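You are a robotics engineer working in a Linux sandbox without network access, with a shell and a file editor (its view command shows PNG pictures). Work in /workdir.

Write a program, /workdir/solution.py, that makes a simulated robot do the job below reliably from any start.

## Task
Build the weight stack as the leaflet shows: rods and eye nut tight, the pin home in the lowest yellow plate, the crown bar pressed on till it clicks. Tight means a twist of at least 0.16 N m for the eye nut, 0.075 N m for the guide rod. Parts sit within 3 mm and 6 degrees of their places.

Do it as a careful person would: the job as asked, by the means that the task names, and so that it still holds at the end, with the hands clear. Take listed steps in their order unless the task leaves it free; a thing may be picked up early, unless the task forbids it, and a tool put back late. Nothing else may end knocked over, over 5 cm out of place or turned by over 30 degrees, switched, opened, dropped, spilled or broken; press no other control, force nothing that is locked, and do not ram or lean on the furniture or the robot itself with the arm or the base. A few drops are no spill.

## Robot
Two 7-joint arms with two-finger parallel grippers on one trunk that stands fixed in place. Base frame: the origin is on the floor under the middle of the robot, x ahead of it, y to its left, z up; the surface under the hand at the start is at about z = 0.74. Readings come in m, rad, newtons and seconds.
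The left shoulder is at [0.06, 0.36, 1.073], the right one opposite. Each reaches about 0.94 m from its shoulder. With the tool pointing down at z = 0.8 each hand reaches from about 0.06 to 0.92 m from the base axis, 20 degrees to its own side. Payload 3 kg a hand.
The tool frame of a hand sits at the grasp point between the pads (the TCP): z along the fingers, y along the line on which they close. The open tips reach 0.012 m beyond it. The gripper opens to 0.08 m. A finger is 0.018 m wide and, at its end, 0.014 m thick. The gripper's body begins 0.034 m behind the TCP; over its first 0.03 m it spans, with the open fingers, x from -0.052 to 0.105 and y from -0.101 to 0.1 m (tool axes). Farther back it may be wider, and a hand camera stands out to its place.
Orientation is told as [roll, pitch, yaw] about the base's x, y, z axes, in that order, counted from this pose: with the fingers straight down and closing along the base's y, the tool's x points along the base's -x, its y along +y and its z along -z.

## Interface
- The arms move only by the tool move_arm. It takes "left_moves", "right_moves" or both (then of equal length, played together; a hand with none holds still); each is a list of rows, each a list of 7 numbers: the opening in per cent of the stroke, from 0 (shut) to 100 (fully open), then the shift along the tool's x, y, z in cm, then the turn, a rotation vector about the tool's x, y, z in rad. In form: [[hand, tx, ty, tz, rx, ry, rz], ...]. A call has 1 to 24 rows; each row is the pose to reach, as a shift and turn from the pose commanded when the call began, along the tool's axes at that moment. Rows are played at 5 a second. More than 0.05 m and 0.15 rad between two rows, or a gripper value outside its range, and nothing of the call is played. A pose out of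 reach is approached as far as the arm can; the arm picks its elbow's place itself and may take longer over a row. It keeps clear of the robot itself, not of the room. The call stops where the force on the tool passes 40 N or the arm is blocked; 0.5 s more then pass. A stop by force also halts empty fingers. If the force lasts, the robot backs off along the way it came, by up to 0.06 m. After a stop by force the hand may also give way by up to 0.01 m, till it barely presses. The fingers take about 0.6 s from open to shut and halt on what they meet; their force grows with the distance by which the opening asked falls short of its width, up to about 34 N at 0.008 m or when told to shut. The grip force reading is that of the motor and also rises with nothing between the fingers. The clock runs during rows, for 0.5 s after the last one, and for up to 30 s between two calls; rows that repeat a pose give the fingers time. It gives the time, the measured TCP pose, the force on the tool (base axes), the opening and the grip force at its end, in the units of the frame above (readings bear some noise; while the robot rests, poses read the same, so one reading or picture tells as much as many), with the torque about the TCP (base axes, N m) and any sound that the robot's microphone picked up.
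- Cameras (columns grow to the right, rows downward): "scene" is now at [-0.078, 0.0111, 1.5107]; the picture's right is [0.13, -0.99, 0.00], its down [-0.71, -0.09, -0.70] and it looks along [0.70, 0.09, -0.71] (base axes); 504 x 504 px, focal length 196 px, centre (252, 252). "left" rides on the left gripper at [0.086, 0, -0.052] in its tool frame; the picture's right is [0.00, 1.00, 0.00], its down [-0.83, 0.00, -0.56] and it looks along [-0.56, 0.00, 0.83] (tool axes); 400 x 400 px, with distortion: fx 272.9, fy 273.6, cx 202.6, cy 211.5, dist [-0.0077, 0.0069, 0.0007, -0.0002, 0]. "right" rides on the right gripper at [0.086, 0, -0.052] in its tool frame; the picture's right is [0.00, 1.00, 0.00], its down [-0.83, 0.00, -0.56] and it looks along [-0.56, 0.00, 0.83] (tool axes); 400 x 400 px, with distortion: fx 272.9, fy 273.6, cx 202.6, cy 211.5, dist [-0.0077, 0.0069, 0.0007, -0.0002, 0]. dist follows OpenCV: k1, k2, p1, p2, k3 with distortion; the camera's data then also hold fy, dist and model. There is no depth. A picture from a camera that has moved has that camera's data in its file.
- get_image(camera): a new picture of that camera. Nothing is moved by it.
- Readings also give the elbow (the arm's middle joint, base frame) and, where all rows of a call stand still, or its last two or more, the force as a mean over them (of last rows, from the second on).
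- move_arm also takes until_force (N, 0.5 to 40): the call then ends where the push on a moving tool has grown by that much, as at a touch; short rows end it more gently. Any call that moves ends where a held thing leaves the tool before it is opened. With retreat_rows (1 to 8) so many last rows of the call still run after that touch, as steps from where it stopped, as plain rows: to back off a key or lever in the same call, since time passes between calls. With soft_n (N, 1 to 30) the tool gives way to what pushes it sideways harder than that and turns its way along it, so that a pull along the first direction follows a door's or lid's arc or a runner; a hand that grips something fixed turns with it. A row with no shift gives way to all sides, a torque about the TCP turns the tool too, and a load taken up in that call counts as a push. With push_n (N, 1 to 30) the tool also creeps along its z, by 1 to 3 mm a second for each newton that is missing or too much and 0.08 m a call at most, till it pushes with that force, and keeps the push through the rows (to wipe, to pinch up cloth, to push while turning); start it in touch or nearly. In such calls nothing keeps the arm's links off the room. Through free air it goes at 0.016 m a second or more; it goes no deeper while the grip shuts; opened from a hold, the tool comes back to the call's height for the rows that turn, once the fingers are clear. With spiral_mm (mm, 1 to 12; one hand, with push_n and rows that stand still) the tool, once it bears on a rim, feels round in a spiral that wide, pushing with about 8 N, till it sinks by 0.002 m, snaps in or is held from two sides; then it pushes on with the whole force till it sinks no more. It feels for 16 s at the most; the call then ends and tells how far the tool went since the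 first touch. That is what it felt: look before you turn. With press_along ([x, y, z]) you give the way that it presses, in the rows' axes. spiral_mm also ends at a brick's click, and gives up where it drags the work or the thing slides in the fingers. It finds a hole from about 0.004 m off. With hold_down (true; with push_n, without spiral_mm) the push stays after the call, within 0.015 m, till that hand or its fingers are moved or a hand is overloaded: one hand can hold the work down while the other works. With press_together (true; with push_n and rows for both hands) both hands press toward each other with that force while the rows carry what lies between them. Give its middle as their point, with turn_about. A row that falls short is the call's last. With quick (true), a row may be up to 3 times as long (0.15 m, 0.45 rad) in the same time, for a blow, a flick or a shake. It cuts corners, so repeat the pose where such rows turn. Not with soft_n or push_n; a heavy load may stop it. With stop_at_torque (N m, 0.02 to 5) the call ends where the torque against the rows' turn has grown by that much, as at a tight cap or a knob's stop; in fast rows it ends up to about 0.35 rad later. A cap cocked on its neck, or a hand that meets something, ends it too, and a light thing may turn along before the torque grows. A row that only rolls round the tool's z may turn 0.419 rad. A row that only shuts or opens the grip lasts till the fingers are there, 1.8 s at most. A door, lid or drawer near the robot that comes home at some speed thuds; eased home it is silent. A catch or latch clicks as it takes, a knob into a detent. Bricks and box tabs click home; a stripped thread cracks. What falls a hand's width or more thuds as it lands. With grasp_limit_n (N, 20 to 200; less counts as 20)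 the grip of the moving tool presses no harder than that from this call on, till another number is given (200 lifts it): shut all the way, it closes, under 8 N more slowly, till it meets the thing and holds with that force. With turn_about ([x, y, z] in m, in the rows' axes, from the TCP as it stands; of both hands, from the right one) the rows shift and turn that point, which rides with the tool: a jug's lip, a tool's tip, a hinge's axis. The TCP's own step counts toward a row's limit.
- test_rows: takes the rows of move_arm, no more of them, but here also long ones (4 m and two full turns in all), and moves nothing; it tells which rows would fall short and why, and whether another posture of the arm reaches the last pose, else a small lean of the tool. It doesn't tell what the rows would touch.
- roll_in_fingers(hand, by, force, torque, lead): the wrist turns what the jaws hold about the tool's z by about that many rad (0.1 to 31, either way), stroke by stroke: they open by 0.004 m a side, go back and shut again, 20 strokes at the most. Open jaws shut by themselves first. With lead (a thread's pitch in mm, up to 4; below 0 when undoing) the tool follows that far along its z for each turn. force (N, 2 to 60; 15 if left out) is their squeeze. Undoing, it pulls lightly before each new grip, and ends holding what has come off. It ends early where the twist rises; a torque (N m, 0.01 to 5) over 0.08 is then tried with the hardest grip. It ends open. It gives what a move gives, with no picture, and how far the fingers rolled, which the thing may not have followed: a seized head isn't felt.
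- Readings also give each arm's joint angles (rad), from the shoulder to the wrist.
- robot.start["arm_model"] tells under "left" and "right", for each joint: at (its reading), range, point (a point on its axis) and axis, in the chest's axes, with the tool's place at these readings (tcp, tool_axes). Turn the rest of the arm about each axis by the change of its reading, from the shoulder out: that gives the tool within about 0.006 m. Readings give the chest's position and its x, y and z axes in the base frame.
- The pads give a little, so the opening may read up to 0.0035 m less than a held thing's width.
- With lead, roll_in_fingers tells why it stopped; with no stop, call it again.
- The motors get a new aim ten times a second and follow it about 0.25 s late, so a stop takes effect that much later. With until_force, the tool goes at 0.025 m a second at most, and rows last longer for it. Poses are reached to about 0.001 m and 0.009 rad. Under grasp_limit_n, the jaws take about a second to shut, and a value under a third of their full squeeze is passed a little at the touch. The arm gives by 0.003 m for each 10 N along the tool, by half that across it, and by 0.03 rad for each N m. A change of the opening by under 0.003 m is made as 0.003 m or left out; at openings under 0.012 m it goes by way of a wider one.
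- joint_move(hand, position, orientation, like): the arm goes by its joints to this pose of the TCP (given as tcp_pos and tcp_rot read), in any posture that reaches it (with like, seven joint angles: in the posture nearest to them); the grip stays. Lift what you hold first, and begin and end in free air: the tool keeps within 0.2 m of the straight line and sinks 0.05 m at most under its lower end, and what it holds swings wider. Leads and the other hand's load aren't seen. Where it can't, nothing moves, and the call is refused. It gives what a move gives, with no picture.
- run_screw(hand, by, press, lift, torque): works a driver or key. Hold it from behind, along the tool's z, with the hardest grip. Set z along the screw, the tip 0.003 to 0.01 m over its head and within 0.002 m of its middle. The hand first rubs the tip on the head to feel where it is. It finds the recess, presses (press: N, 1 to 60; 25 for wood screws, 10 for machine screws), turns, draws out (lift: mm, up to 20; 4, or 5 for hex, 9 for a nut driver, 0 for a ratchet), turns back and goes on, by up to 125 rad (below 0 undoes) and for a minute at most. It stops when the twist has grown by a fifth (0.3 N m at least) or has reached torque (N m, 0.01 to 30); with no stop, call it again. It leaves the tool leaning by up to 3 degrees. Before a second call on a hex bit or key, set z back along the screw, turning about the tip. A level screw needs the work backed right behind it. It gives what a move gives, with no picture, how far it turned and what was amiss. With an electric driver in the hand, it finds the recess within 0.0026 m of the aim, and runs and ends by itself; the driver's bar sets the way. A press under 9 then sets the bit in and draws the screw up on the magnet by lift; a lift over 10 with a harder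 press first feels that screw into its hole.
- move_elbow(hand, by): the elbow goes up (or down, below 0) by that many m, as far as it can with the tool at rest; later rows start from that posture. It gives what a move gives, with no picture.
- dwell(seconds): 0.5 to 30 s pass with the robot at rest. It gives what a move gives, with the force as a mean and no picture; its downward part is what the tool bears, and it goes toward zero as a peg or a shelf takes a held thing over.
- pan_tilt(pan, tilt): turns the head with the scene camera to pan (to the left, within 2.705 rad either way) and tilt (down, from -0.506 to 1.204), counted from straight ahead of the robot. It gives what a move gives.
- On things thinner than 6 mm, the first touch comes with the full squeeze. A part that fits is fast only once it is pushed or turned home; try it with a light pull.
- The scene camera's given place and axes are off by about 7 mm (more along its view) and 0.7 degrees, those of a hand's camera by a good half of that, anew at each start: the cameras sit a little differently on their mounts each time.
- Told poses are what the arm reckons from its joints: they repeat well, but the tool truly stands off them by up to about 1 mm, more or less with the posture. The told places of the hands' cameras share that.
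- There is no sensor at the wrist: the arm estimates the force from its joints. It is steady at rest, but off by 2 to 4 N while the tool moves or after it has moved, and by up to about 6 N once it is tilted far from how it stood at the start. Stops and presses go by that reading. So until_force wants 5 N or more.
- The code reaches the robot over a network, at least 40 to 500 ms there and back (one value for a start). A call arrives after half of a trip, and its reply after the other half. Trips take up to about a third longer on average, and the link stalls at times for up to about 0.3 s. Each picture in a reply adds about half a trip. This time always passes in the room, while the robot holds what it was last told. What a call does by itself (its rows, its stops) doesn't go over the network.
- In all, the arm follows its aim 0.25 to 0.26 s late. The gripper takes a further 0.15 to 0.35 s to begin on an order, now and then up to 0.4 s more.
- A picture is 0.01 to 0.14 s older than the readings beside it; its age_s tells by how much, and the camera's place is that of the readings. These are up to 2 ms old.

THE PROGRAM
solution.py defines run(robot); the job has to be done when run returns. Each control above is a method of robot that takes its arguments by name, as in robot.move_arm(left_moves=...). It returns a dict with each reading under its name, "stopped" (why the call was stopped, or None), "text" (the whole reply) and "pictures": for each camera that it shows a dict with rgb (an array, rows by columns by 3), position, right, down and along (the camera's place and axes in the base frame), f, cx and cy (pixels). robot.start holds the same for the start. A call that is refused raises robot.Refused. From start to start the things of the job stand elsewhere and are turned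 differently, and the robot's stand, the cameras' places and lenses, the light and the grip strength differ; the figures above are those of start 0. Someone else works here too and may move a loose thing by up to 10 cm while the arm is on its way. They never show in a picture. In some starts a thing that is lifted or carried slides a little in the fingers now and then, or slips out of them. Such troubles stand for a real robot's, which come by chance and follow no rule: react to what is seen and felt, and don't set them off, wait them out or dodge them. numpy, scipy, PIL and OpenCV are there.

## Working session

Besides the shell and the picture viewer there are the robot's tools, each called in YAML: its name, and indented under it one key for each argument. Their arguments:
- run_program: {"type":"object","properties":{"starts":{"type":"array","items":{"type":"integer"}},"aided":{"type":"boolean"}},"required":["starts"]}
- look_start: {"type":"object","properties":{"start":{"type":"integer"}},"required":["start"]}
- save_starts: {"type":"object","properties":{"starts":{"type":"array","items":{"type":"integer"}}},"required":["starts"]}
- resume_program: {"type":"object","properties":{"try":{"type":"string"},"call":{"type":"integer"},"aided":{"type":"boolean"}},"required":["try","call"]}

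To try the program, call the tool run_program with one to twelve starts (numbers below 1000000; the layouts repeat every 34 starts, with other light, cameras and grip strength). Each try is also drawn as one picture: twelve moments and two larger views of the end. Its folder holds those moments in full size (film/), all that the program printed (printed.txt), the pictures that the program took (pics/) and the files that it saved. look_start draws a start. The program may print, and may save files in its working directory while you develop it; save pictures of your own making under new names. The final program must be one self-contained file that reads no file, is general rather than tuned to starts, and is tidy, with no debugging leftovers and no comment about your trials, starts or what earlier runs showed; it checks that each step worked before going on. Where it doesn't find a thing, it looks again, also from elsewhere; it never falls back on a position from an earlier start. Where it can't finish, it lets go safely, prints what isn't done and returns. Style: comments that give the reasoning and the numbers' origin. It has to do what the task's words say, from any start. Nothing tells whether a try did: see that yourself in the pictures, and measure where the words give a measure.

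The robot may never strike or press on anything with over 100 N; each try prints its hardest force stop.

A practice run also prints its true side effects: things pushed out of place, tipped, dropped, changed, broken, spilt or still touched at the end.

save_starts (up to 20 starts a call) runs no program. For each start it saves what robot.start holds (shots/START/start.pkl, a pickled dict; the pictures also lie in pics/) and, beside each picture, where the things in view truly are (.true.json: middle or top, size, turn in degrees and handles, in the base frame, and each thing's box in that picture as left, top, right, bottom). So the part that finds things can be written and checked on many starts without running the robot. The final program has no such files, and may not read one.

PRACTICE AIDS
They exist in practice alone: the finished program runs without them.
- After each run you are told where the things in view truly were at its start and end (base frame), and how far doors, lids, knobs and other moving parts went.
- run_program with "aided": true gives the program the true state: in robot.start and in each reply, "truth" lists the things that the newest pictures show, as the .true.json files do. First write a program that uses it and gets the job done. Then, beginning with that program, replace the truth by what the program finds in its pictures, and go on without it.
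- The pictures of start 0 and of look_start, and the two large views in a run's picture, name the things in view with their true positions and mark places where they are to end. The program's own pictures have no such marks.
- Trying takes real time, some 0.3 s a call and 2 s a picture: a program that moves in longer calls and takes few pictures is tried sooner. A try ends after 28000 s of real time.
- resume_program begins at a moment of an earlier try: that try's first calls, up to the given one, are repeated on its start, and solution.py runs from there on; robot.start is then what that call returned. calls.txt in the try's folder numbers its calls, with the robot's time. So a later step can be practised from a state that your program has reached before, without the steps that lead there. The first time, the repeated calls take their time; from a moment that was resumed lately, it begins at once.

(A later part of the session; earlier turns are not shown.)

```bash
cd /workdir; cat src/d_kinematics.py src/e_arm.py src/f_motion.py
```

```text
# ----------------------------------------------------------------------------------------------
# A model of each arm, to foresee reach, joint limits and where the links will be
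# ----------------------------------------------------------------------------------------------
def cross(a, b):
    return np.array([a[1] * b[2] - a[2] * b[1], a[2] * b[0] - a[0] * b[2], a[0] * b[1] - a[1] * b[0]])


class Chain:
    def __init__(self, start, side):
        model = start["arm_model"][side]
        chest = pose(start["chest position"], np.array(start["chest axes"]).T)
        self.q0 = np.array(model["at"])
        self.low, self.high = np.array(model["range"]).T
        self.points = apply(chest, model["point"])
        self.axes = unit(np.array(model["axis"]) @ chest[:3, :3].T)
        axes = Rotation.from_matrix(np.array(model["tool_axes"]).T).as_matrix()
        self.tool = chest @ pose(model["tcp"], axes)
        self.sign = 1 if side == "left" else -1

    def forward(self, q):
        """The tool's pose, and a point on each joint's axis with that axis."""
        R, t = np.eye(3), np.zeros(3)
        points, axes = np.empty((7, 3)), np.empty((7, 3))
        for i in range(7):
            points[i], axes[i] = R @ self.points[i] + t, R @ self.axes[i]
            R = R @ rot(self.axes[i] * (q[i] - self.q0[i]))
            t = points[i] - R @ self.points[i]
        return pose(t, R) @ self.tool, points, axes

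    def inverse(self, T, seed, rounds=25):
        """The joint angles near `seed` that reach T, elbow up as the robot keeps it, or None."""
        q = np.array(seed, float)
        low, high = self.low + JOINT_MARGIN, self.high - JOINT_MARGIN
        low[3], low[5] = STRETCHED, min(WRIST_BENT, q[5])
        for _ in range(rounds):
            now, points, axes = self.forward(q)
            error = np.concatenate([T[:3, 3] - now[:3, 3], 0.3 * rotvec(T[:3, :3] @ now[:3, :3].T)])
            lever = now[:3, 3] - points
            J = np.vstack([np.cross(axes, lever).T, 0.3 * axes.T])
            # A seventh, weak equation keeps the elbow in the upright plane through shoulder and wrist.
            aside = unit(cross(EZ, points[4] - points[1]))
            swing = np.zeros(7)
            swing[:3] = np.cross(axes[:3], points[3] - points[:3]) @ aside
            J = np.vstack([J, 0.03 * swing])
            off = (points[3] - points[1]) @ aside
            if norm(error) < 0.5 * MM and abs(off) < 0.02:
                break
            step = np.linalg.solve(J.T @ J + 2e-5 * np.eye(7), J.T @ np.append(error, -0.03 * off))
            q = np.clip(q + step * min(1, 0.5 / max(np.abs(step).max(), 1e-9)), low, high)
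        return q if norm(error) < 1.0 * MM else None

    def stretch(self, T):
        """How far out the wrist is at T, as a share of the most that the arm can do."""
        return norm(T[:3, 3] - 0.207 * T[:3, 2] - self.points[1]) / 0.805

    def seeds(self, T, twists):
        """Rough postures for T, one for each twist of the forearm."""
        to = T[:3, 3] - 0.207 * T[:3, 2] - self.points[1]
        for twist in twists:
            far = np.hypot(to[0], to[1])
            q = np.array([-self.sign * np.arctan2(to[1], to[0]), 2.4 * (far - 0.48), 0,
                          np.clip(2.3 - 2.8 * (far - 0.48), 1.0, 2.8), twist, 0.9, 0])
            now, _, axes = self.forward(q)
            x = T[:3, 0] - now[:3, 2] * (now[:3, 2] @ T[:3, 0])
            roll = np.arctan2(cross(now[:3, 0], x) @ axes[6], now[:3, 0] @ x)
            middle = (self.low[6] + self.high[6]) / 2
            q[6] = np.clip(middle + wrap(roll - middle), self.low[6] + 0.2, self.high[6] - 0.2)
            yield q

    def postures(self, T, twists=(0,)):
        found = [self.inverse(T, seed) for seed in self.seeds(T, twists)] if self.stretch(T) < 1 else []
        return [q for q in found if q is not None]

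    def capsules(self, q):
        """The links as rows (end, end, radius, wanted clearance), and the tool's pose."""
        T, points, axes = self.forward(q)
        shoulder, elbow, wrist = points[1], points[3], points[4]
        back = axes[4] * np.sign(axes[4] @ (elbow - wrist))
        inner = -self.sign * axes[5]  # the forearm's side plate stands out toward the other arm
        p, z = T[:3, 3], T[:3, 2]
        rows = [(shoulder, elbow, 0.075, 0.03),
                (elbow, wrist + 0.25 * back, 0.07, 0.03),
                (wrist + 0.30 * back, wrist + 0.13 * back, 0.06, 0.02),
                (wrist + 0.2 * back + 0.035 * inner, wrist + 0.08 * inner, 0.052, 0.018),
                (wrist, p - 0.207 * z, 0.055, 0.012),
                (p - 0.245 * z, p - 0.135 * z, 0.047, 0.008),
                (apply(T, (0.03, 0, -0.085)), apply(T, (0.08, 0, -0.06)), 0.008, 0.006)]
        return np.array([[*a, *b, r, c] for a, b, r, c in rows]), T


JOINT_MARGIN = 0.08
STRETCHED = 0.56  # the elbow's angle below which the robot lets rows fall short (0.46), with a margin
WRIST_BENT = 0.15  # with the wrist straighter than this, the robot may pass over to another posture


@functools.lru_cache(16)
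def hand_boxes(opening):
    """The gripper as rows (middle, half size, wanted clearance) in the tool's frame."""
    rows = [(0, 0, -0.092, 0.029, 0.103, 0.058, 0.006),  # body
            (-0.040, 0, -0.061, 0.012, 0.018, 0.018, 0.005),  # the small box on its back
            (0.086, 0, -0.0525, 0.019, 0.016, 0.0185, 0.006)]  # camera
    for s in (-1, 1):
        rows += [(0, s * (opening / 2 + 0.007), 0.0015, 0.009, 0.007, 0.0105, 0.002),
                 (0, s * (opening / 2 + 0.016), -0.0215, 0.0105, 0.011, 0.0125, 0.002)]
    return np.array(rows)


CORNERS = np.array(list(itertools.product((-1, 1), repeat=3)))


def segment_gaps(points, a, b):
    d, along = points - a, b - a
    t = np.clip((d * along).sum(-1) / (along * along).sum(-1), 0, 1)
    return np.linalg.norm(d - t[..., None] * along, axis=-1)


def box_gaps(points, boxes):
    d = np.abs(points[:, None] - boxes[:, :3]) - boxes[:, 3:6]
    return np.linalg.norm(np.maximum(d, 0), axis=-1) + np.minimum(d.max(-1), 0)


def cloud(solids, step=0.006):
    """Rows (point, radius) that stand for the solids' surfaces."""
    out = [np.zeros((0, 4))]
    for solid in solids:
        half, radius = solid.half, 0.0
        if solid.round and half[2] > half[0]:
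            radius, n = half[0], int(2 * half[2] / step) + 2
            points = np.linspace(-1, 1, n)[:, None] * (half[2] - 0.7 * radius) * EZ
        else:
            axes = [np.linspace(-h, h, int(np.ceil(2 * h / step)) + 1) for h in half]
            points = np.stack(np.meshgrid(*axes), -1).reshape(-1, 3)
            points = points[(np.abs(points) > half - 1e-6).any(1)]
            if solid.round:
                points[:, :2] *= np.minimum(1, half[0] / np.hypot(points[:, 0], points[:, 1]).clip(1e-9))[:, None]
        out.append(np.column_stack([apply(solid.T, points), np.full(len(points), radius)]))
    return np.vstack(out)
# ----------------------------------------------------------------------------------------------
# The arms
# ----------------------------------------------------------------------------------------------
STROKE = 0.08


def between(A, B, t):
    return pose(A[:3, 3] + t * (B[:3, 3] - A[:3, 3]), A[:3, :3] @ rot(t * rotvec(inv(A) @ B)))


def ramp(A, B, step, angle=0.14):
    """Poses from A (left out) to B, no more than step and angle apart."""
    n = max(1, int(np.ceil(max(norm(B[:3, 3] - A[:3, 3]) / step, norm(rotvec(inv(A) @ B)) / angle))))
    return [between(A, B, k / n) for k in range(1, n + 1)]


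def apart(A, B):
    """One number for how far two poses differ; a radian counts as 0.1 m."""
    return norm(A[:3, 3] - B[:3, 3]) + 0.1 * norm(rotvec(inv(A) @ B))


class Trouble(Exception):
    """A move did not go as planned; the step is begun again."""


class Arm:
    def __init__(self, robot, side):
        self.robot, self.side = robot, side
        self.sign = 1 if side == "left" else -1
        self.chain = Chain(robot.start, side)
        self.fix = HERE  # corrects the camera's mount
        self.bias = np.zeros(3)  # brings this arm's reckoning into line with the other's
        self.wood = None
        self.grip = STROKE  # the opening asked for
        self.thing, self.held = None, None  # what the hand holds, and its pose in the tool's frame
        self.way_out = None  # in a tight place: the pose to which the hand can back out straight
        self.clicked = False
        self.failures = []  # poses at which, or on the way to which, there was trouble
        self.knocks = []  # those of them where it was a stop by force; these are never forgiven
        # High up before its own shoulder a hand is out of the way of everything.
        self.home = tool_pose((0.38, self.sign * 0.42, 1.08))
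        self.home_posture = self.chain.postures(self.home)[0]
        self.mate = None  # the other arm, imagined at its home
        self.read(robot.start)
        self.aim = self.T  # the pose commanded last: rows count from it

    @property
    def load(self):
        return [s.moved(self.held) for s in self.thing.bulk] if self.thing else []

    def read(self, reply):
        key = self.side + "_"
        roll, pitch, yaw = reply[key + "tcp_rot"]
        self.T = tool_pose(reply[key + "tcp_pos"] + self.bias, yaw, pitch, roll)
        self.q = np.array(reply[key + "joint angles"])
        self.opening, self.squeeze = reply[key + "gripper_width"], reply[key + "grasp_force"]
        self.force, self.torque = np.array(reply[key + "force"]), np.array(reply[key + "wrist_torque"])
        self.text = reply["text"]
        self.clicked |= "snap" in self.text or "click" in self.text
        return reply

    def call(self, control, **arguments):
        try:
            return self.read(control(**arguments))
        except self.robot.Refused as refusal:
            raise Trouble(f"{self.side} arm: {refusal}") from None

    def rows(self, poses):
        percent = float(np.clip(self.grip / STROKE * 100, 0, 100))
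        steps = [inv(self.aim) @ P for P in poses]
        return [[percent, *map(float, D[:3, 3] * 100), *map(float, rotvec(D))] for D in steps]

    def play(self, poses, **options):
        """Play poses as rows. False if a touch or twist that was asked for ended them."""
        feeling = {"until_force", "stop_at_torque", "spiral_mm"} & set(options)
        while poses:
            n = 1
            while n < min(24, len(poses)) and norm(rotvec(inv(self.aim) @ poses[n])) < 3.0:
                n += 1
            stopped = self.call(self.robot.move_arm, **{self.side + "_moves": self.rows(poses[:n])}, **options)["stopped"]
            played, poses = [self.aim] + poses[:n], poses[n:]
            short = "out of reach" in self.text
            if "on the row's line" in self.text:
                line_ = [between(A, B, t) for A, B in zip(played, played[1:]) for t in np.linspace(0, 1, 12)]
                self.aim = min(line_, key=lambda P: apart(P, self.T))
            elif stopped or short or "push_n" in options or "soft_n" in options:
                self.aim = self.T
            else:
                self.aim = played[-1]
            if (short and apart(self.T, played[-1]) > 0.004) or "left the tool" in self.text or (stopped and not feeling):
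                raise Trouble(f"{self.side} arm: {stopped or 'a pose was out of reach'}")
            if stopped:
                return False
        return True

    def go(self, target, step=0.045, hold=1, **options):
        return self.play(ramp(self.aim, target, step) + [target] * hold, **options)

    def by(self, d, step=0.02, hold=0, **options):
        return self.go(pose(d) @ self.aim, step, hold, **options)

    def feel(self, target, force=8, step=0.005):
        """Move slowly to target. False if the tool met something on the way."""
        return self.go(target, step, until_force=force)

    def settle(self, target, within=0.3 * MM, point=(0, 0, 0)):
        """Joint friction leaves the tool up to 1 mm short: aim beyond by what that point of it misses."""
        self.go(target, 0.015, hold=2)
        for _ in range(3):
            missing = apply(target, point) - apply(self.T, point)
            if norm(missing) < within:
                return
            self.by(0.8 * missing, hold=2)

    def jaws(self, opening):
        self.grip = opening
        try:
            self.play([self.aim] * 2)
        except Trouble:  # the jolt of the jaws' first touch can end the call early
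            LOG("jaws stopped", self.side, self.opening, self.squeeze, self.force)
            self.play([self.aim] * 2)

    def take(self, thing, squeeze=0.0):
        """Shut the jaws on the thing; they bring its middle onto their own."""
        self.jaws(squeeze)
        for _ in range(3):
            if self.opening < squeeze - MM:  # the jaws go by steps of 3 mm at least, and have made one too many
                self.jaws(squeeze + 0.01)
                self.jaws(squeeze)
        self.thing, self.held = thing, inv(self.T) @ thing.T
        self.held[1, 3] = 0

    def release(self, opening):
        if self.thing:
            self.thing.T = self.T @ self.held
        self.thing = None
        self.jaws(opening)

    def leave(self, to=None, **options):
        """Back out without turning. False if a touch that was asked for ended that."""
        self.way_out = self.way_out if to is None else to
        if self.way_out is not None and self.by(self.way_out[:3, 3] - self.aim[:3, 3], **options):
            self.way_out = None
        return self.way_out is None

    def roll(self, by, torque):
        """Screw in what is between the jaws (the threads are M8, pitch 1.25 mm). True once it is that tight."""
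        self.call(self.robot.roll_in_fingers, hand=self.side, by=float(by), force=30, torque=torque, lead=1.25)
        self.aim, self.grip = self.T, self.opening
        return "rose to the torque" in self.text

    def swing_home(self):
        """Go home by the joints. That also brings back the posture for which the ways are planned."""
        LOG("swing home", self.side, self.q - self.home_posture)
        self.call(self.robot.joint_move, hand=self.side, position=(self.home[:3, 3] - self.bias).tolist(),
                  orientation=[0.0, 0.0, 0.0], like=self.home_posture.tolist())
        LOG("   swung", self.q - self.home_posture, (self.T - self.home)[:3, 3])
        self.aim = self.T

    def shuns(self, T):
        """Where the arm has met something that it did not foresee, it does not go again."""
        return any(apart(T, P) < 0.008 for P in self.failures + self.knocks)

    @contextlib.contextmanager
    def trying(self, T):
        """Trouble in this block is blamed on the pose T, unless it is a part that slips."""
        try:
            yield
        except Trouble:
            if "left the tool" not in self.text:
                (self.knocks if "passed its limit" in self.text else self.failures).append(T)
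            raise

    def look(self):
        picture = self.robot.get_image(camera=self.side)["pictures"][self.side]
        view = View(picture, self.opening, self.bias, self.fix)
        view.wood = self.wood
        return view

    def solids(self):
        return [box(2 * b[3:6], b[:3]).moved(self.T) for b in hand_boxes(self.opening)]

    def holds(self):
        # The pads give, so the opening reads up to 3.5 mm short. A nut held a little askew reads more.
        widths = {"head": (0.036, 0.012), "nut": (0.006, 0.008, 0.0205, 0.022)}.get(self.thing.kind, [KINDS[self.thing.kind].width])
        return self.squeeze > 1 and any(-0.0037 < self.opening - w < 0.002 for w in widths)

    def holds_upright(self):
        """Whether the part hangs from the hand as it is to stand in the stack."""
        return self.held[2, 2] < -0.7

    def check_hold(self):
        if not self.holds():
            LOG("bad hold", self.thing.kind, self.side, self.opening, self.squeeze, self.T[:3, 3])
            raise Trouble(f"the {self.side} hand does not hold the {self.thing.kind} as it should")

    def bare(self, q=None):
        """The same arm imagined without its load, and in another posture if one is given."""
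        twin = copy.copy(self)
        twin.thing = None
        if q is not None:
            twin.q, twin.T = q, self.chain.forward(q)[0]
        return twin

    def points(self):
        """The arm as an obstacle to the other one."""
        balls = [np.append(c[:3] + t * (c[3:6] - c[:3]), c[6])
                 for c in self.chain.capsules(self.q)[0] for t in np.linspace(0, 1, 8)]
        return np.vstack(balls + [cloud(self.solids() + [s.moved(self.T) for s in self.load], 0.012)])
# ----------------------------------------------------------------------------------------------
# What is where, and ways through it
# ----------------------------------------------------------------------------------------------
TABLE = 0.74


class Thing:
    def __init__(self, kind, part, T):
        self.kind, self.part, self.T = kind, part, T
        self.bulk = getattr(part, "bulk", part.solids)
        self.skin = cloud(self.bulk, {"clutter": 0.012, "wall": 0.04}.get(kind, 0.006))
        self.resting = T  # how it lay when it was last picked up
        self.laid = []  # where it has been laid aside
        self.entered = False  # in its hole or on its rods, so that it can be let go
        self.built = False  # finished, and seen in its place
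        self.lost = None  # where it left the hand, as long as it has not been seen again
        self.share = 0.0  # how well the pictures showed it when it was found

    def at(self, T):
        """The same thing imagined at another pose."""
        twin = copy.copy(self)
        twin.T = T
        return twin

    @property
    def p(self):
        return self.T[:3, 3]

    @property
    def top(self):
        return self.points()[:, 2].max()

    @property
    def standing(self):
        """Whether a rod or the head plate offers its top to a hand."""
        return self.part in (ROD, HEAD) and self.T[2, 2] > 0.3

    @property
    def upended(self):
        """Whether a part has come to stand on an edge or end."""
        return abs(self.T[2, 2]) < 0.6 if self.part in (PLATE, CROWN, BUFFER, PIN) else self.standing and self.T[2, 2] < 0.9

    @property
    def askew(self):
        """Whether a part lies in any other way than flat on the table."""
        if self.part is NUT:
            return self.p[2] > TABLE + 0.016
        return self.part in (ROD, HEAD) or self.T[2, 2] < 0.998 or abs(self.p[2] - TABLE - KINDS[self.kind].height) > 0.003

    def solids(self):
        return [s.moved(self.T) for s in self.part.solids]

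    def points(self):
        return np.column_stack([apply(self.T, self.skin[:, :3]), self.skin[:, 3]])


class Space:
    """The obstacles as one arm meets them, with its present opening and load.

    A clearance is by how much the arm keeps more than the wanted distance from them.
    """

    def __init__(self, arm, things, opening=None, load=()):
        self.chain = arm.chain
        self.opening = arm.opening if opening is None else opening
        self.load, self.floor = load, TABLE
        points = np.vstack([np.zeros((0, 4))] + [t.points() for t in things])
        self.points = points[points[:, 2] > TABLE + 2 * MM]
        # Sorted into cubes of 30 mm, only the points near a link need be looked at.
        cubes = np.floor(self.points[:, :3] / 0.03)
        _, first, self.cube = np.unique(cubes @ (1, 300, 90000), return_index=True, return_inverse=True)
        self.middles, self.radii = (cubes[first] + 0.5) * 0.03, np.full(len(first), 0.026)
        np.maximum.at(self.radii, self.cube, 0.026 + self.points[:, 3])

    def wider(self, margin):
        """The same space with everything in it that much thicker."""
        twin = copy.copy(self)
        twin.points, twin.radii, twin.floor = self.points + (0, 0, 0, margin), self.radii + margin, TABLE + margin
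        return twin

    def near(self, gaps):
        """The points of those cubes whose middles have such gaps to a thing that they may touch it."""
        close = gaps < self.radii
        return self.points[close[self.cube]] if close.any() else self.points[:0]

    def hand(self, T):
        boxes, back = hand_boxes(self.opening), inv(T)
        lowest = T[2, 3] + boxes[:, :3] @ T[2, :3] - boxes[:, 3:6] @ np.abs(T[2, :3])
        least = (lowest - self.floor - np.where(boxes[:, 6] > 0.002, boxes[:, 6], 0)).min()
        middles = apply(back, self.middles)
        gaps = np.linalg.norm(middles - (0, 0, -0.07), axis=1) - 0.15
        gaps[gaps < self.radii] = box_gaps(middles[gaps < self.radii], boxes).min(1) - 0.006
        near = self.near(gaps)
        least = (box_gaps(apply(back, near[:, :3]), boxes) - boxes[:, 6] - near[:, 3:]).min(initial=least)
        for solid in self.load:
            near, placed = self.near(solid.distance(middles) - 0.008), solid.moved(T)
            least = min(least, placed.T[2, 3] - solid.half @ np.abs(placed.T[2, :3]) - self.floor - 0.008)
            least = (placed.distance(near[:, :3]) - near[:, 3] - 0.008).min(initial=least)
        return min(float(least), 0.001)

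    def clearance(self, q):
        capsules, T = self.chain.capsules(q)
        a, b, need = capsules[:, :3], capsules[:, 3:6], capsules[:, 6] + capsules[:, 7]
        least = min(self.hand(T), (np.minimum(a[:, 2], b[:, 2]) - need - self.floor).min())
        for k, gaps in enumerate((segment_gaps(self.middles[:, None], a, b) - need).T):
            near = self.near(gaps)
            if len(near):
                least = min(least, (segment_gaps(near[:, :3], a[k], b[k]) - near[:, 3]).min() - need[k])
        return float(least)

    def straight(self, q, target, least=0.0):
        """The posture at the end of a straight move to target, if the arm gets there clear."""
        for T in ramp(self.chain.forward(q)[0], target, 0.02):
            q = self.chain.inverse(T, q)
            if q is None or self.clearance(q) < least:
                return None
        return q

    def sweep(self, a, b, ends, regain):
        """Poses on the way from posture a to b with all joints turning evenly, if it is clear.

        The clearances `ends` will do at a and b. Away from them they must grow by `regain` of the way.
        """
        A, B = self.chain.forward(a)[0], self.chain.forward(b)[0]
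        n, gain = int(max(norm(A[:3, 3] - B[:3, 3]) / 0.015, np.abs(a - b).max() / 0.1)) + 1, regain * apart(A, B)
        order = np.array(sorted(range(1, n + 1), key=lambda k: -(k & -k))) / n  # coarse first, to fail early
        if any(self.clearance(a + (b - a) * t) < min(0, ends[0] + gain * t, ends[1] + gain * (1 - t)) for t in order):
            return None
        return [self.chain.forward(a + (b - a) * k / n)[0] for k in range(1, n + 1)]

    def raised(self, q, z):
        """The posture lifted to the height z, drawn in where the arm's length asks for it."""
        T = self.chain.forward(q)[0]
        if T[2, 3] >= z:
            return q
        inward = unit((self.chain.points[1] - T[:3, 3]) * (1, 1, 0))
        for drawn in (0, 0.03, 0.07, 0.12):
            up = self.chain.inverse(pose((z - T[2, 3]) * EZ + drawn * inward) @ T, q)
            if up is not None:
                return up
        return None

    def route(self, a, b):
        """The legs of a way from posture a to b, each a list of poses: direct, else over the things in between."""
        # The ends may be a little tight. With more leeway than 9 mm, a way could lead right through a thin part.
        start, end = (np.clip(self.clearance(q) - 0.001, TABLE - self.floor - 0.009, 0) for q in (a, b))
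        for z in (0, 0.86, 0.94, 1.05, 1.13, 1.26):
            up, down = self.raised(a, z), self.raised(b, z)
            if up is None or down is None:
                continue
            across = self.sweep(up, down, (start * (up is a), end * (down is b)), 0.25)
            if across is None:
                continue
            first = [] if up is a else self.sweep(a, up, (start, 0), 0)
            last = [] if down is b else self.sweep(down, b, (0, end), 0)
            if first is not None and last is not None:
                return [leg for leg in (first, across, last) if leg]
        return None

    def rows(self, arm, q, T):
        """Rows that take the arm to the posture q at the pose T, or None.

        The arm lags a quarter of a second behind its aim and so cuts corners. It therefore halts
        at each, and takes a roomy way if there is one; along a narrow one it goes slowly.
        """
        narrow = self.route(arm.q, q)
        if narrow is None:
            return None
        for margin, step in ((0.025, 0.045), (0.01, 0.032), (0, 0.017)):
            legs = self.wider(margin).route(arm.q, q) if margin else narrow
            if legs:
                break
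        rows, legs[-1][-1] = [arm.aim], T
        for leg in legs:
            rows += thinned(rows[-1], leg, step, 3 * step) + leg[-1:]
        return rows[1:]


def thinned(start, poses, step, angle):
    """As few of the poses as keep each row within that step and angle."""
    out = [start]
    for T, ahead in zip(poses, poses[1:] + [None]):
        if ahead is None or norm(ahead[:3, 3] - out[-1][:3, 3]) > step or norm(rotvec(inv(out[-1]) @ ahead)) > angle:
            out += ramp(out[-1], T, step + 0.002, angle + 0.005)
    return out[1:]
```

```bash
cd /workdir; cat src/g_finding.py
```

```text
# ----------------------------------------------------------------------------------------------
# Finding things: colour classes on a map seen from above, then the edge fit
# ----------------------------------------------------------------------------------------------
OTHER, RED, YELLOW, GREEN, BLUE, DARK, PALE, GREY = range(8)
CELL = 0.003
AREA = (0.18, 1.11, -0.72, 0.81)  # x and y limits of the map: all that the arms can reach


def tones(rgb):
    """Log red over green, log blue over green, and log brightness: light shifts only the last."""
    log = np.log(rgb + 8)
    return np.stack([log[..., 0] - log[..., 1], log[..., 2] - log[..., 1], log.mean(-1)], -1)


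def wood_tint(views):
    """The table's tint in one camera: the commonest warm tint in its pictures."""
    tints = np.vstack([tones(v.img[::4, ::4]).reshape(-1, 3)[:, :2] for v in views])
    tint = np.array([0.11, -0.19])
    for width in (0.12, 0.08, 0.05, 0.04):
        tint = np.median(tints[np.linalg.norm(tints - tint, axis=1) < width], axis=0)
    return tint


def rise(x, a, b):
    return np.clip((x - a) / (b - a), 0, 1)


def classes(view):
    """How far each pixel belongs to each class, 0 to 1.

    Against the wood, which keeps its tint within 0.05 in sun and shade, grey parts lie at
    (-0.11, 0.2), red at (0.75, 0.1), yellow at (0.05, -0.75) and green at (-0.6, -0.3).
    """
    if view.classes is None:
        t = tones(view.img)
        u, v, light = t[..., 0] - view.wood[0], t[..., 1] - view.wood[1], t[..., 2]
        odd = rise(np.hypot(u, v), 0.07, 0.13)
        odd[(view.img[..., 0] > 245) & (np.abs(u) < 0.2) & (np.abs(v) < 0.11)] = 0  # wood in full sun
        wood = cv2.resize(np.dstack([(1 - odd) * light, 1 - odd]), (50, 50), interpolation=cv2.INTER_AREA)
        wood = cv2.GaussianBlur(wood, (0, 0), 3) + 0.02 * wood.mean((0, 1)) + 1e-6
        light = light - cv2.resize(wood[..., 0] / wood[..., 1], light.shape[::-1])
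        plain = rise(np.hypot(u + 0.08, v - 0.15), 0.32, 0.22)
        dark = plain * rise(light, -0.35, -0.7)
        maps = [np.maximum(odd, rise(light, -0.6, -0.9)),
                rise(u, 0.2, 0.4) * rise(v, -0.2, -0.05),
                rise(v, -0.2, -0.4) * rise(np.abs(u), 0.3, 0.2),
                rise(u, -0.2, -0.35) * rise(v, 0.05, -0.08),
                rise(v, 0.4, 0.6) * rise(v + u, 0.05, 0.2),
                dark, plain * odd * rise(light, -0.15, 0.1), plain * np.maximum(odd, dark)]
        view.classes = np.dstack(maps).astype(np.float32)
    return view.classes


def shadow_of(view, solids):
    """Where the solids are in the picture, with a margin."""
    mask = np.zeros(view.rgb.shape[:2], np.uint8)
    for solid in solids:
        corners = apply(solid.T, CORNERS * (solid.half + 2 * MM))
        if ((corners - view.eye) @ view.cam[:3, 2]).min() > 0.005:
            cv2.fillConvexPoly(mask, cv2.convexHull(view.project(corners).astype(np.int32)), 1)
    return mask > 0


def clear_sight(view, solids):
    """1 where the picture is free of the camera's own fingers and of the given solids."""
    return np.float32(~shadow_of(view, view.fingers() + list(solids)))


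class Map:
    """The colour classes on the level z, averaged over the views that see each cell."""

    def __init__(self, views, z, area=AREA, solids=()):
        self.corner = np.array(area[::2])
        xs, ys = np.arange(area[0], area[1], CELL), np.arange(area[2], area[3], CELL)
        self.points = np.stack(np.meshgrid(xs, ys, [z], indexing="ij"), -1)[:, :, 0]
        total = np.zeros((len(xs), len(ys), 8), np.float32)
        weights = np.zeros((len(xs), len(ys)), np.float32)
        for view in views:
            sight = self.points - view.eye
            near = sight @ view.cam[:3, 2] > 0.68 * np.linalg.norm(sight, axis=-1)
            if not near.any():
                continue
            uv = view.project(self.points[near])
            # Steep views count most: they show the least of a thing's sides and shadow.
            weight = view.inside(uv) * view.sample(uv, clear_sight(view, solids)) * unit(sight[near])[:, 2] ** 4
            total[near] += view.sample(uv, classes(view)) * weight[:, None]
            weights[near] += weight
        self.seen = weights > 0.02
        self.share = total / np.maximum(weights, 0.02)[..., None]

    def covered(self, things, margin):
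        """The cells within margin of the things' outlines."""
        mask = np.zeros(self.seen.shape, np.uint8)
        for solid in (s for thing in things for s in thing.solids()):
            corners = self.cell(apply(solid.T, CORNERS * (solid.half + margin)))
            cv2.fillConvexPoly(mask, cv2.convexHull(corners[:, ::-1].astype(np.int32)), 1)
        return mask > 0

    def cell(self, points):
        return np.round((np.asarray(points)[..., :2] - self.corner) / CELL).astype(int)

    def bars(self, layer, size, count, least):
        """Poses where a rectangle of that size is full of the layer and its surround is not."""
        n = int(np.hypot(*size[:2]) / 2 / CELL) + 5
        grid = np.stack(np.meshgrid(*[np.arange(-n, n + 1) * CELL] * 2, indexing="ij"), -1)
        yaws, scores = np.arange(36) * np.pi / 36, []
        for yaw in yaws:
            out = (np.abs(grid @ rot(yaw * EZ)[:2, :2]) - np.array(size[:2]) / 2).max(-1)
            inner, outer = rise(out, CELL / 2, -CELL / 2), rise(np.abs(out - 0.008), 0.006, 0.003)
            scores.append(cv2.filter2D(layer, -1, inner / inner.sum() - 0.7 * outer / outer.sum()))
        best, found = np.max(scores, axis=0), []
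        while len(found) < count and best.max() > least:
            i, j = np.unravel_index(best.argmax(), best.shape)
            found.append(flat(*self.points[i, j], yaws[np.argmax([s[i, j] for s in scores])]))
            taken = np.abs(apply(inv(found[-1]), self.points))[..., :2] < np.array(size[:2]) * (0.75, 0.8)
            best[taken.all(-1)] = 0
        return found

    def spots(self, layer, radius, count, least, surround=0.7):
        """Places where a disc of that radius is full of the layer and its surround is not."""
        n = int(radius / CELL) + 5
        out = np.hypot(*np.meshgrid(*[np.arange(-n, n + 1) * CELL] * 2)) - radius
        inner, outer = rise(out, CELL / 2, -CELL / 2), rise(np.abs(out - 0.009), 0.005, 0.003)
        score, found = cv2.filter2D(layer, -1, inner / inner.sum() - surround * outer / outer.sum()), []
        while len(found) < count and score.max() > least:
            found.append(self.points[np.unravel_index(score.argmax(), score.shape)])
            score[np.linalg.norm(self.points - found[-1], axis=-1) < 1.8 * radius] = 0
        return found


def best_views(views, p, count=3, solids=()):
    """The nearest views that show the place p."""
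    around = p + 0.02 * np.array([[0, 0, 0], EX, -EX, EY, -EY])
    return sorted((v for v in views if v.sees(around, solids).sum() >= 3), key=lambda v: norm(v.eye - p))[:count]


def solids_of(things):
    return [s for thing in things for s in thing.solids()]


def find_base(views):
    """The large grey plate with a yellow stripe along one side; the stripe tells its front."""
    chart = Map(views, TABLE + BASE.size[2])
    yellow = cv2.dilate(chart.share[..., YELLOW], np.ones((7, 7)))
    stripe = line((-0.09, -0.052, 0), (0.09, -0.052, 0), 20)[:, :3]

    def striped(T):
        i, j = np.clip(chart.cell(apply(T, stripe)), 0, np.array(yellow.shape) - 1).T
        return np.median(yellow[i, j])

    poses = [T @ shift(z=-BASE.size[2] / 2) @ turn(z=a)
             for T in chart.bars(chart.share[..., GREY], BASE.size, 4, 0.3) for a in (0, np.pi)]
    return max((T for T in poses if striped(T) > 0.08), key=striped, default=None)


def find_fixture(views, part, height, size):
    """A tall thing on the table, by the grey face of that size at that height."""
    chart, best = Map(views, TABLE + height), Fit(None)
    for T in chart.bars(chart.share[..., GREY], size, 25, 0.15):
        near = best_views(views, T[:3, 3], 4)
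        if near:
            T = search(part, shift(z=-height) @ T, near[0],
                       {0: span(0.009, 0.0015), 1: span(0.012, 0.0015), 5: span(0.09, 0.045)})[0]
            best = max(best, fit(part, T, near, ON_TABLE), key=lambda f: f.share)
        if best.share > 0.6:
            break
    return best.T if best.share > 0.45 else None


ON_TABLE = np.array([0.005, 0.005, 0, 0, 0, 0.1])  # what is unknown of a thing that lies flat


class Kind:
    """A kind of part: its model, colour class, height when lying, and how it is gripped.

    `tilts` are rotation vectors for the ways in which it may lie after a fall.
    """

    def __init__(self, name, part, colour, count, height, width, tilts, squeeze=0.0):
        self.name, self.part, self.colour, self.count = name, part, colour, count
        self.height, self.width, self.tilts, self.squeeze = height, width, tilts, squeeze
        self.unknown = ON_TABLE * (1, 1, 1, 1, 1, part is not BUFFER)
        self.unknown_askew = np.array([0.006] * 3 + [0.1 * (part is not PIN), 0.1, 0.1 * (part not in (BUFFER, ROD))])


BAR_TILTS = [(0, 0, 0), (0, 0.13, 0), (0, 0.3, 0), (0.45, 0, 0), (np.pi / 2, 0, 0)]
KINDS = {k.name: k for k in (
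    Kind("red", PLATE, RED, 4, 0.006, 0.036, BAR_TILTS),
    Kind("yellow", PLATE, YELLOW, 3, 0.006, 0.036, BAR_TILTS),
    Kind("green", PLATE, GREEN, 3, 0.006, 0.036, BAR_TILTS),
    Kind("crown", CROWN, PALE, 1, 0.006, 0.032, BAR_TILTS),
    # A buffer is rubber: jaws set 3.5 mm under its width hold it with 5 N and leave its hole round.
    Kind("buffer", BUFFER, DARK, 4, 0.007, 0.030, [(0, 0, 0), (0.5, 0, 0), (np.pi / 2, 0, 0)], 0.0265),
    Kind("pin", PIN, BLUE, 1, 0.0105, 0.021, [(0, a, 0) for a in (0, 0.2, -0.3, -np.pi / 2)]),
    Kind("nut", NUT, OTHER, 1, 0.0115, 0.020, [rotvec(T) for T in NUT_RESTS]),
    Kind("rod", ROD, GREY, 2, 0.006, 0.012, [(0, np.pi / 2 - a, 0) for a in (0, 0.07, 0.14)]),
    Kind("head", HEAD, GREY, 1, 0.018, 0.012, [(1.475, 0, 0), rotvec(TRIPOD)]))}


def guesses(chart, kind, free):
    """For each blob of the kind's colour and size on the free cells, the poses that it may have."""
    layer, z = chart.share[..., kind.colour] * free, TABLE + kind.height
    if isinstance(kind.part, Bar):
        layer = layer + 0.3 * ~chart.seen * cv2.dilate(layer, np.ones((21, 21)))
        return [[flat(*T[:2, 3], z, yaw_of(T))] for T in chart.bars(layer, kind.part.size, kind.count + 2, 0.2)]
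    if kind.part is BUFFER:
        return [[flat(*p[:2], z)] for p in chart.spots(layer, 0.014, kind.count + 3, 0.25)]
    return [[flat(*p[:2], z, a) for a in np.arange(16) * np.pi / 8] for p in chart.spots(layer, 0.011, 3, 0.15)]


def strangeness(view, kind, known):
    """How far each pixel shows something of this kind's colour that the known things do not account for."""
    tinted = kind.colour in (RED, YELLOW, GREEN, BLUE)
    layer = classes(view)[..., kind.colour if tinted or kind.colour == DARK else GREY].copy()
    for base in (t for t in known if t.part is BASE and not tinted):
        on_base, light = shadow_of(view, base.solids()), tones(view.img)[..., 2]
        if on_base.any():
            lighter = light[on_base] - np.median(light[on_base])
            layer[on_base] *= rise(-lighter if kind.colour == DARK else np.abs(lighter), 0.15, 0.45)
    alike = [t for t in known if t.kind in (kind.name, "clutter") or not (tinted or t.part in (PLATE, BASE) or t.kind == "wall")]
    layer[shadow_of(view, view.fingers() + solids_of(alike))] = 0.3  # there it may be, or not
    return layer


def nut_near(views, p, solids=(), base=None):
    """The nut's pose near p, and how well its outline there parts steel from the wood, or from the base.

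    Polished steel is full of false edges, so the outline is placed first and the edges only refine it.
    """
    balls = np.vstack([circle(RING_AT * EZ, 0.013, 24, EX, EZ)[:, :4] * (1, 1, 1, 0) + (0, 0, 0, 0.003)]
                      + [circle(z * EZ, 0.006, 8)[:, :4] * (1, 1, 1, 0) + (0, 0, 0, 0.004) for z in (-0.003, 0.003)])
    sheet = np.array(list(itertools.product(span(0.03, 0.002), repeat=2)))
    steps = np.array([(x, y, 0) for x in span(0.016, 0.002) for y in span(0.016, 0.002)])
    layers = [strangeness(v, KINDS["nut"], [base]) if base else (classes(v)[..., GREY] + classes(v)[..., PALE]) / 2 for v in views]
    layers = [cv2.GaussianBlur(layer, (0, 0), 1) for layer in layers]

    def outline_scores(T, steps):
        total = 0
        for view, layer in zip(views, layers):
            middle = apply(T, 0.016 * EZ)
            scale = view.f[0] / ((middle - view.eye) @ view.cam[:3, 2])
            uv = view.project(middle) + sheet * scale
            gap = np.linalg.norm(uv[:, None] - view.project(apply(T, balls[:, :3])), axis=-1) / scale
            gap = (gap - balls[:, 3]).min(1)
            moved = (view.project(middle + steps) - view.project(middle))[:, None]
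            for cells, sign in ((gap < -0.5 * MM, 1), ((gap > 0.001) & (gap < 0.005), -1)):
                total = total + sign * view.sample(uv[cells] + moved, layer).mean(1)
        return total / len(views)

    trials = []
    for rest, yaw in itertools.product(NUT_RESTS, np.arange(24) * np.pi / 12):
        T = flat(*p[:2], base.top if base else TABLE, yaw) @ rest
        T[:2, 3] -= 0.015 * T[:2, 2]
        scores = outline_scores(T, steps)
        trials.append((scores.max(), pose(steps[scores.argmax()]) @ T @ inv(rest), rest))
    results = []
    for _, T, rest in sorted(trials, key=lambda t: -t[0])[:6]:
        f = close_fit(Group((NUT, rest)), T, views, (0.003, 0.003, 0.0007, 0, 0, 0.15), 0.003, solids)
        results.append(Fit(f.T @ rest, (f.share + outline_scores(f.T @ rest, np.zeros((1, 3)))[0]) / 2))
    return max(results, key=lambda f: f.share)


def find_loose(views, kinds, known, area=AREA):
    """The parts of these kinds that lie on the table apart from the known things, best first."""
    tall = solids_of(t for t in known if t.top > TABLE + 0.03)
    chart = Map(views, TABLE + 0.011, area, tall)
    free = ~chart.covered(known, 0.004) & ~chart.covered([t for t in known if t.kind == "clutter"], 0.015)
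    found = []
    for kind in kinds:
        fits = []
        if kind.part is NUT:
            spots = chart.spots(chart.share[..., OTHER] * free, 0.015, 5, 0.1)
            fits = [nut_near(near, p, tall) for p in spots if (near := best_views(views, p, 3, tall))]
        for poses in [] if kind.part is NUT else guesses(chart, kind, free):
            near = best_views(views, poses[0][:3, 3], 3, tall)
            scale = max(1, 0.25 / norm(near[0].eye - poses[0][:3, 3])) if near else 1
            rough = [fit(kind.part, T, near[:2], kind.unknown, (5 * scale, 3 * scale, 2), tall) for T in poses]
            fits.append(fit(kind.part, max(rough, key=lambda f: f.share).T, near, kind.unknown, (3, 2, 1.5), tall))
        new = []
        for f in sorted(fits, key=lambda f: -f.share):
            # True parts show 0.6 to 1 of their edges, look-alikes under 0.5.
            if f.share > (0.35 if kind.part is NUT else 0.55) and all(norm(f.T[:3, 3] - t.p) > 0.02 for t in new):
                new.append(Thing(kind.name, kind.part, f.T))
                new[-1].share = f.share
        found += new[:kind.count]
        free &= ~chart.covered(new[:kind.count], 0.008)
    return found


def face_up(kind, T):
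    """The same pose of a symmetric part with its z as far up as may be; dead flat if it nearly lies so."""
    if kind.part is PIN and abs(T[2, 0]) < 0.99:
        T = frame(T[:3, 3], EZ - T[2, 0] * T[:3, 0], T[:3, 0])
    elif kind.part in (PLATE, CROWN, BUFFER) and T[2, 2] < 0:
        T = T @ turn(x=np.pi)
    return T if Thing(kind.name, kind.part, T).askew else flat(*T[:2, 3], TABLE + kind.height, yaw_of(T))


def find_fallen(views, kind, known, area):
    """Parts of this kind that lie anyhow: propped up, on an edge, or on top of others. Best first.

    Space is filled in as far as all pictures show the part's colour there, and the part's
    shape is tried in that at each place, yaw and tilt. The edges then decide among the best.
    """
    cell, layer_height = 0.004, 0.006
    xs, ys = np.arange(area[0], area[1], cell), np.arange(area[2], area[3], cell)
    zs = np.arange(layer_height / 2, 0.13 if kind.part is HEAD else 0.066, layer_height)
    grid = np.stack(np.meshgrid(xs, ys, TABLE + zs, indexing="ij"), -1)
    filled, count = np.zeros(grid.shape[:3], np.float32), np.zeros(grid.shape[:3], np.float32)
    for view in views:
        near = unit(grid[:, :, 0] - view.eye) @ view.cam[:3, 2] > 0.68
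        if near.any():
            uv = view.project(grid[near])
            filled[near] += view.inside(uv) * np.sqrt(view.sample(uv, strangeness(view, kind, known)))
            count[near] += view.inside(uv)
    filled = ((filled + 0.1) / (count + 0.3)) ** 2

    model, trials = Thing(kind.name, kind.part, HERE), []
    middle = (model.skin[:, :3].min(0) + model.skin[:, :3].max(0)) / 2
    size = np.linalg.norm(model.skin[:, :3] - middle, axis=1).max()
    around = np.stack(np.meshgrid(*[span(size + 0.016, cell)] * 2, zs, indexing="ij"), -1)
    for tilt in kind.tilts:
        rest, own = turn(*tilt) @ pose(-middle), []
        points = model.at(rest).points()
        rest = shift(z=-(points[:, 2] - points[:, 3]).min()) @ rest
        for yaw in np.arange(0, 2 * np.pi, min(0.5, 0.011 / size)):
            gap = np.min([s.moved(turn(z=yaw) @ rest).distance(around) for s in model.bulk], axis=0)
            inner, outer = rise(gap, 0.001, -0.002), rise(np.abs(gap - 0.008), 0.004, 0.002)
            kernel = inner / inner.sum() - 0.6 * outer / outer.sum()
            for lift in (0, 2, 3):  # on the table, on a plate, on the base
                score = sum(cv2.filter2D(filled[..., k + lift], -1, kernel[..., k])
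                            for k in range(len(zs) - lift) if kernel[..., k].any())
                i, j = np.unravel_index(score.argmax(), score.shape)
                own.append((score[i, j], flat(xs[i], ys[j], TABLE + lift * layer_height, yaw) @ rest))
        trials += sorted(own, key=lambda t: -t[0])[:5]

    tall, found = solids_of(t for t in known if t.top > TABLE + 0.03), []
    for score, T in trials:
        near = best_views(views, apply(T, middle), 4, tall) if score > 0.12 else []
        if len(near) < 2:
            continue
        if kind.part is NUT:
            f = nut_near(near, apply(T, middle), tall, next(t for t in known if t.part is BASE))
        else:
            f = close_fit(Group((kind.part, pose(-middle))), T @ pose(middle), near, kind.unknown_askew, 0.006, tall)
            f.T = face_up(kind, f.T @ pose(-middle))
        thing = Thing(kind.name, kind.part, f.T)
        thing.share = f.share
        LOG("  fallen?", kind.name, score, f.share, f.count, apply(f.T, middle), f.T[2, :3])
        sunk = any(s.distance(apply(f.T, model.skin[:, :3])).min() < -0.004 for s in solids_of(known))
        if f.share > (0.35 if kind.part is NUT else 0.5) and thing.points()[:, 2].min() > TABLE - 0.004 and not sunk:
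            found.append(thing)
    return sorted(found, key=lambda t: -t.share)


class Clutter:
    """Things that are no part of the job, as upright blocks on their footprints."""

    def __init__(self, solids):
        self.solids = solids


def find_clutter(views, known):
    """The table's outline, and what stands on it besides the known things.

    The racks of the kit next door are 0.11 m tall. The leaflets, large and pale, lean back by 31
    degrees from their front edge and reach 0.27 m.
    """
    chart = Map(views, TABLE + 0.004, solids=solids_of(t for t in known if t.top > TABLE + 0.03))

    def opened(mask, n):
        return cv2.morphologyEx(mask.astype(np.uint8), cv2.MORPH_OPEN, np.ones((n, n)))

    def blobs(mask):
        return [c[:, 0, ::-1] * CELL + chart.corner
                for c in cv2.findContours(mask, cv2.RETR_EXTERNAL, cv2.CHAIN_APPROX_SIMPLE)[0]]

    # Rows of parts and bands of sunlight may cut the bare wood into several patches.
    wood = opened(chart.seen & (cv2.blur(chart.share[..., OTHER], (5, 5)) < 0.45), 15)
    outline = np.vstack([c for c in blobs(wood) if cv2.contourArea(c.astype(np.float32)) > 0.015])
    low, high = outline.min(0), outline.max(0)
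    on_table = ((chart.points[..., :2] > low + 0.02) & (chart.points[..., :2] < high - 0.02)).all(-1)
    taken = opened((chart.share[..., OTHER] > 0.55) & on_table & ~chart.covered(known, 0.012), 5)
    taken = opened(cv2.morphologyEx(taken, cv2.MORPH_CLOSE, np.ones((5, 5))), 15)
    things = []
    for blob in blobs(taken):
        (x, y), (a, b), degrees = cv2.minAreaRect(blob.astype(np.float32))
        yaw = wrap(np.radians(degrees), np.pi / 2)
        a, b = (a, b) if abs(wrap(np.radians(degrees) - yaw, np.pi)) < 0.1 else (b, a)
        T = flat(x, y, TABLE, yaw)
        inside = (np.abs(apply(inv(T), chart.points)[..., :2]) < (a / 2, b / 2)).all(-1)
        if x + a / 2 > high[0] - 0.06 and a > 0.08:
            solids = [box((0.1, b + 0.004, 0.31), (0.05, 0, 0.155)).moved(shift(x=-a / 2 - 0.003) @ turn(y=0.5))]
        else:
            solids = [box((a + 0.006, b + 0.006, 0.115), (0, 0, 0.0575))]
        things.append(Thing("clutter", Clutter(solids), T))
    things.append(Thing("wall", Clutter([box((MM, 1.5, 0.4), (0, 0, 0.2))]), flat(high[0], 0, TABLE)))
    return (low[0], high[0], low[1], high[1]), things
```

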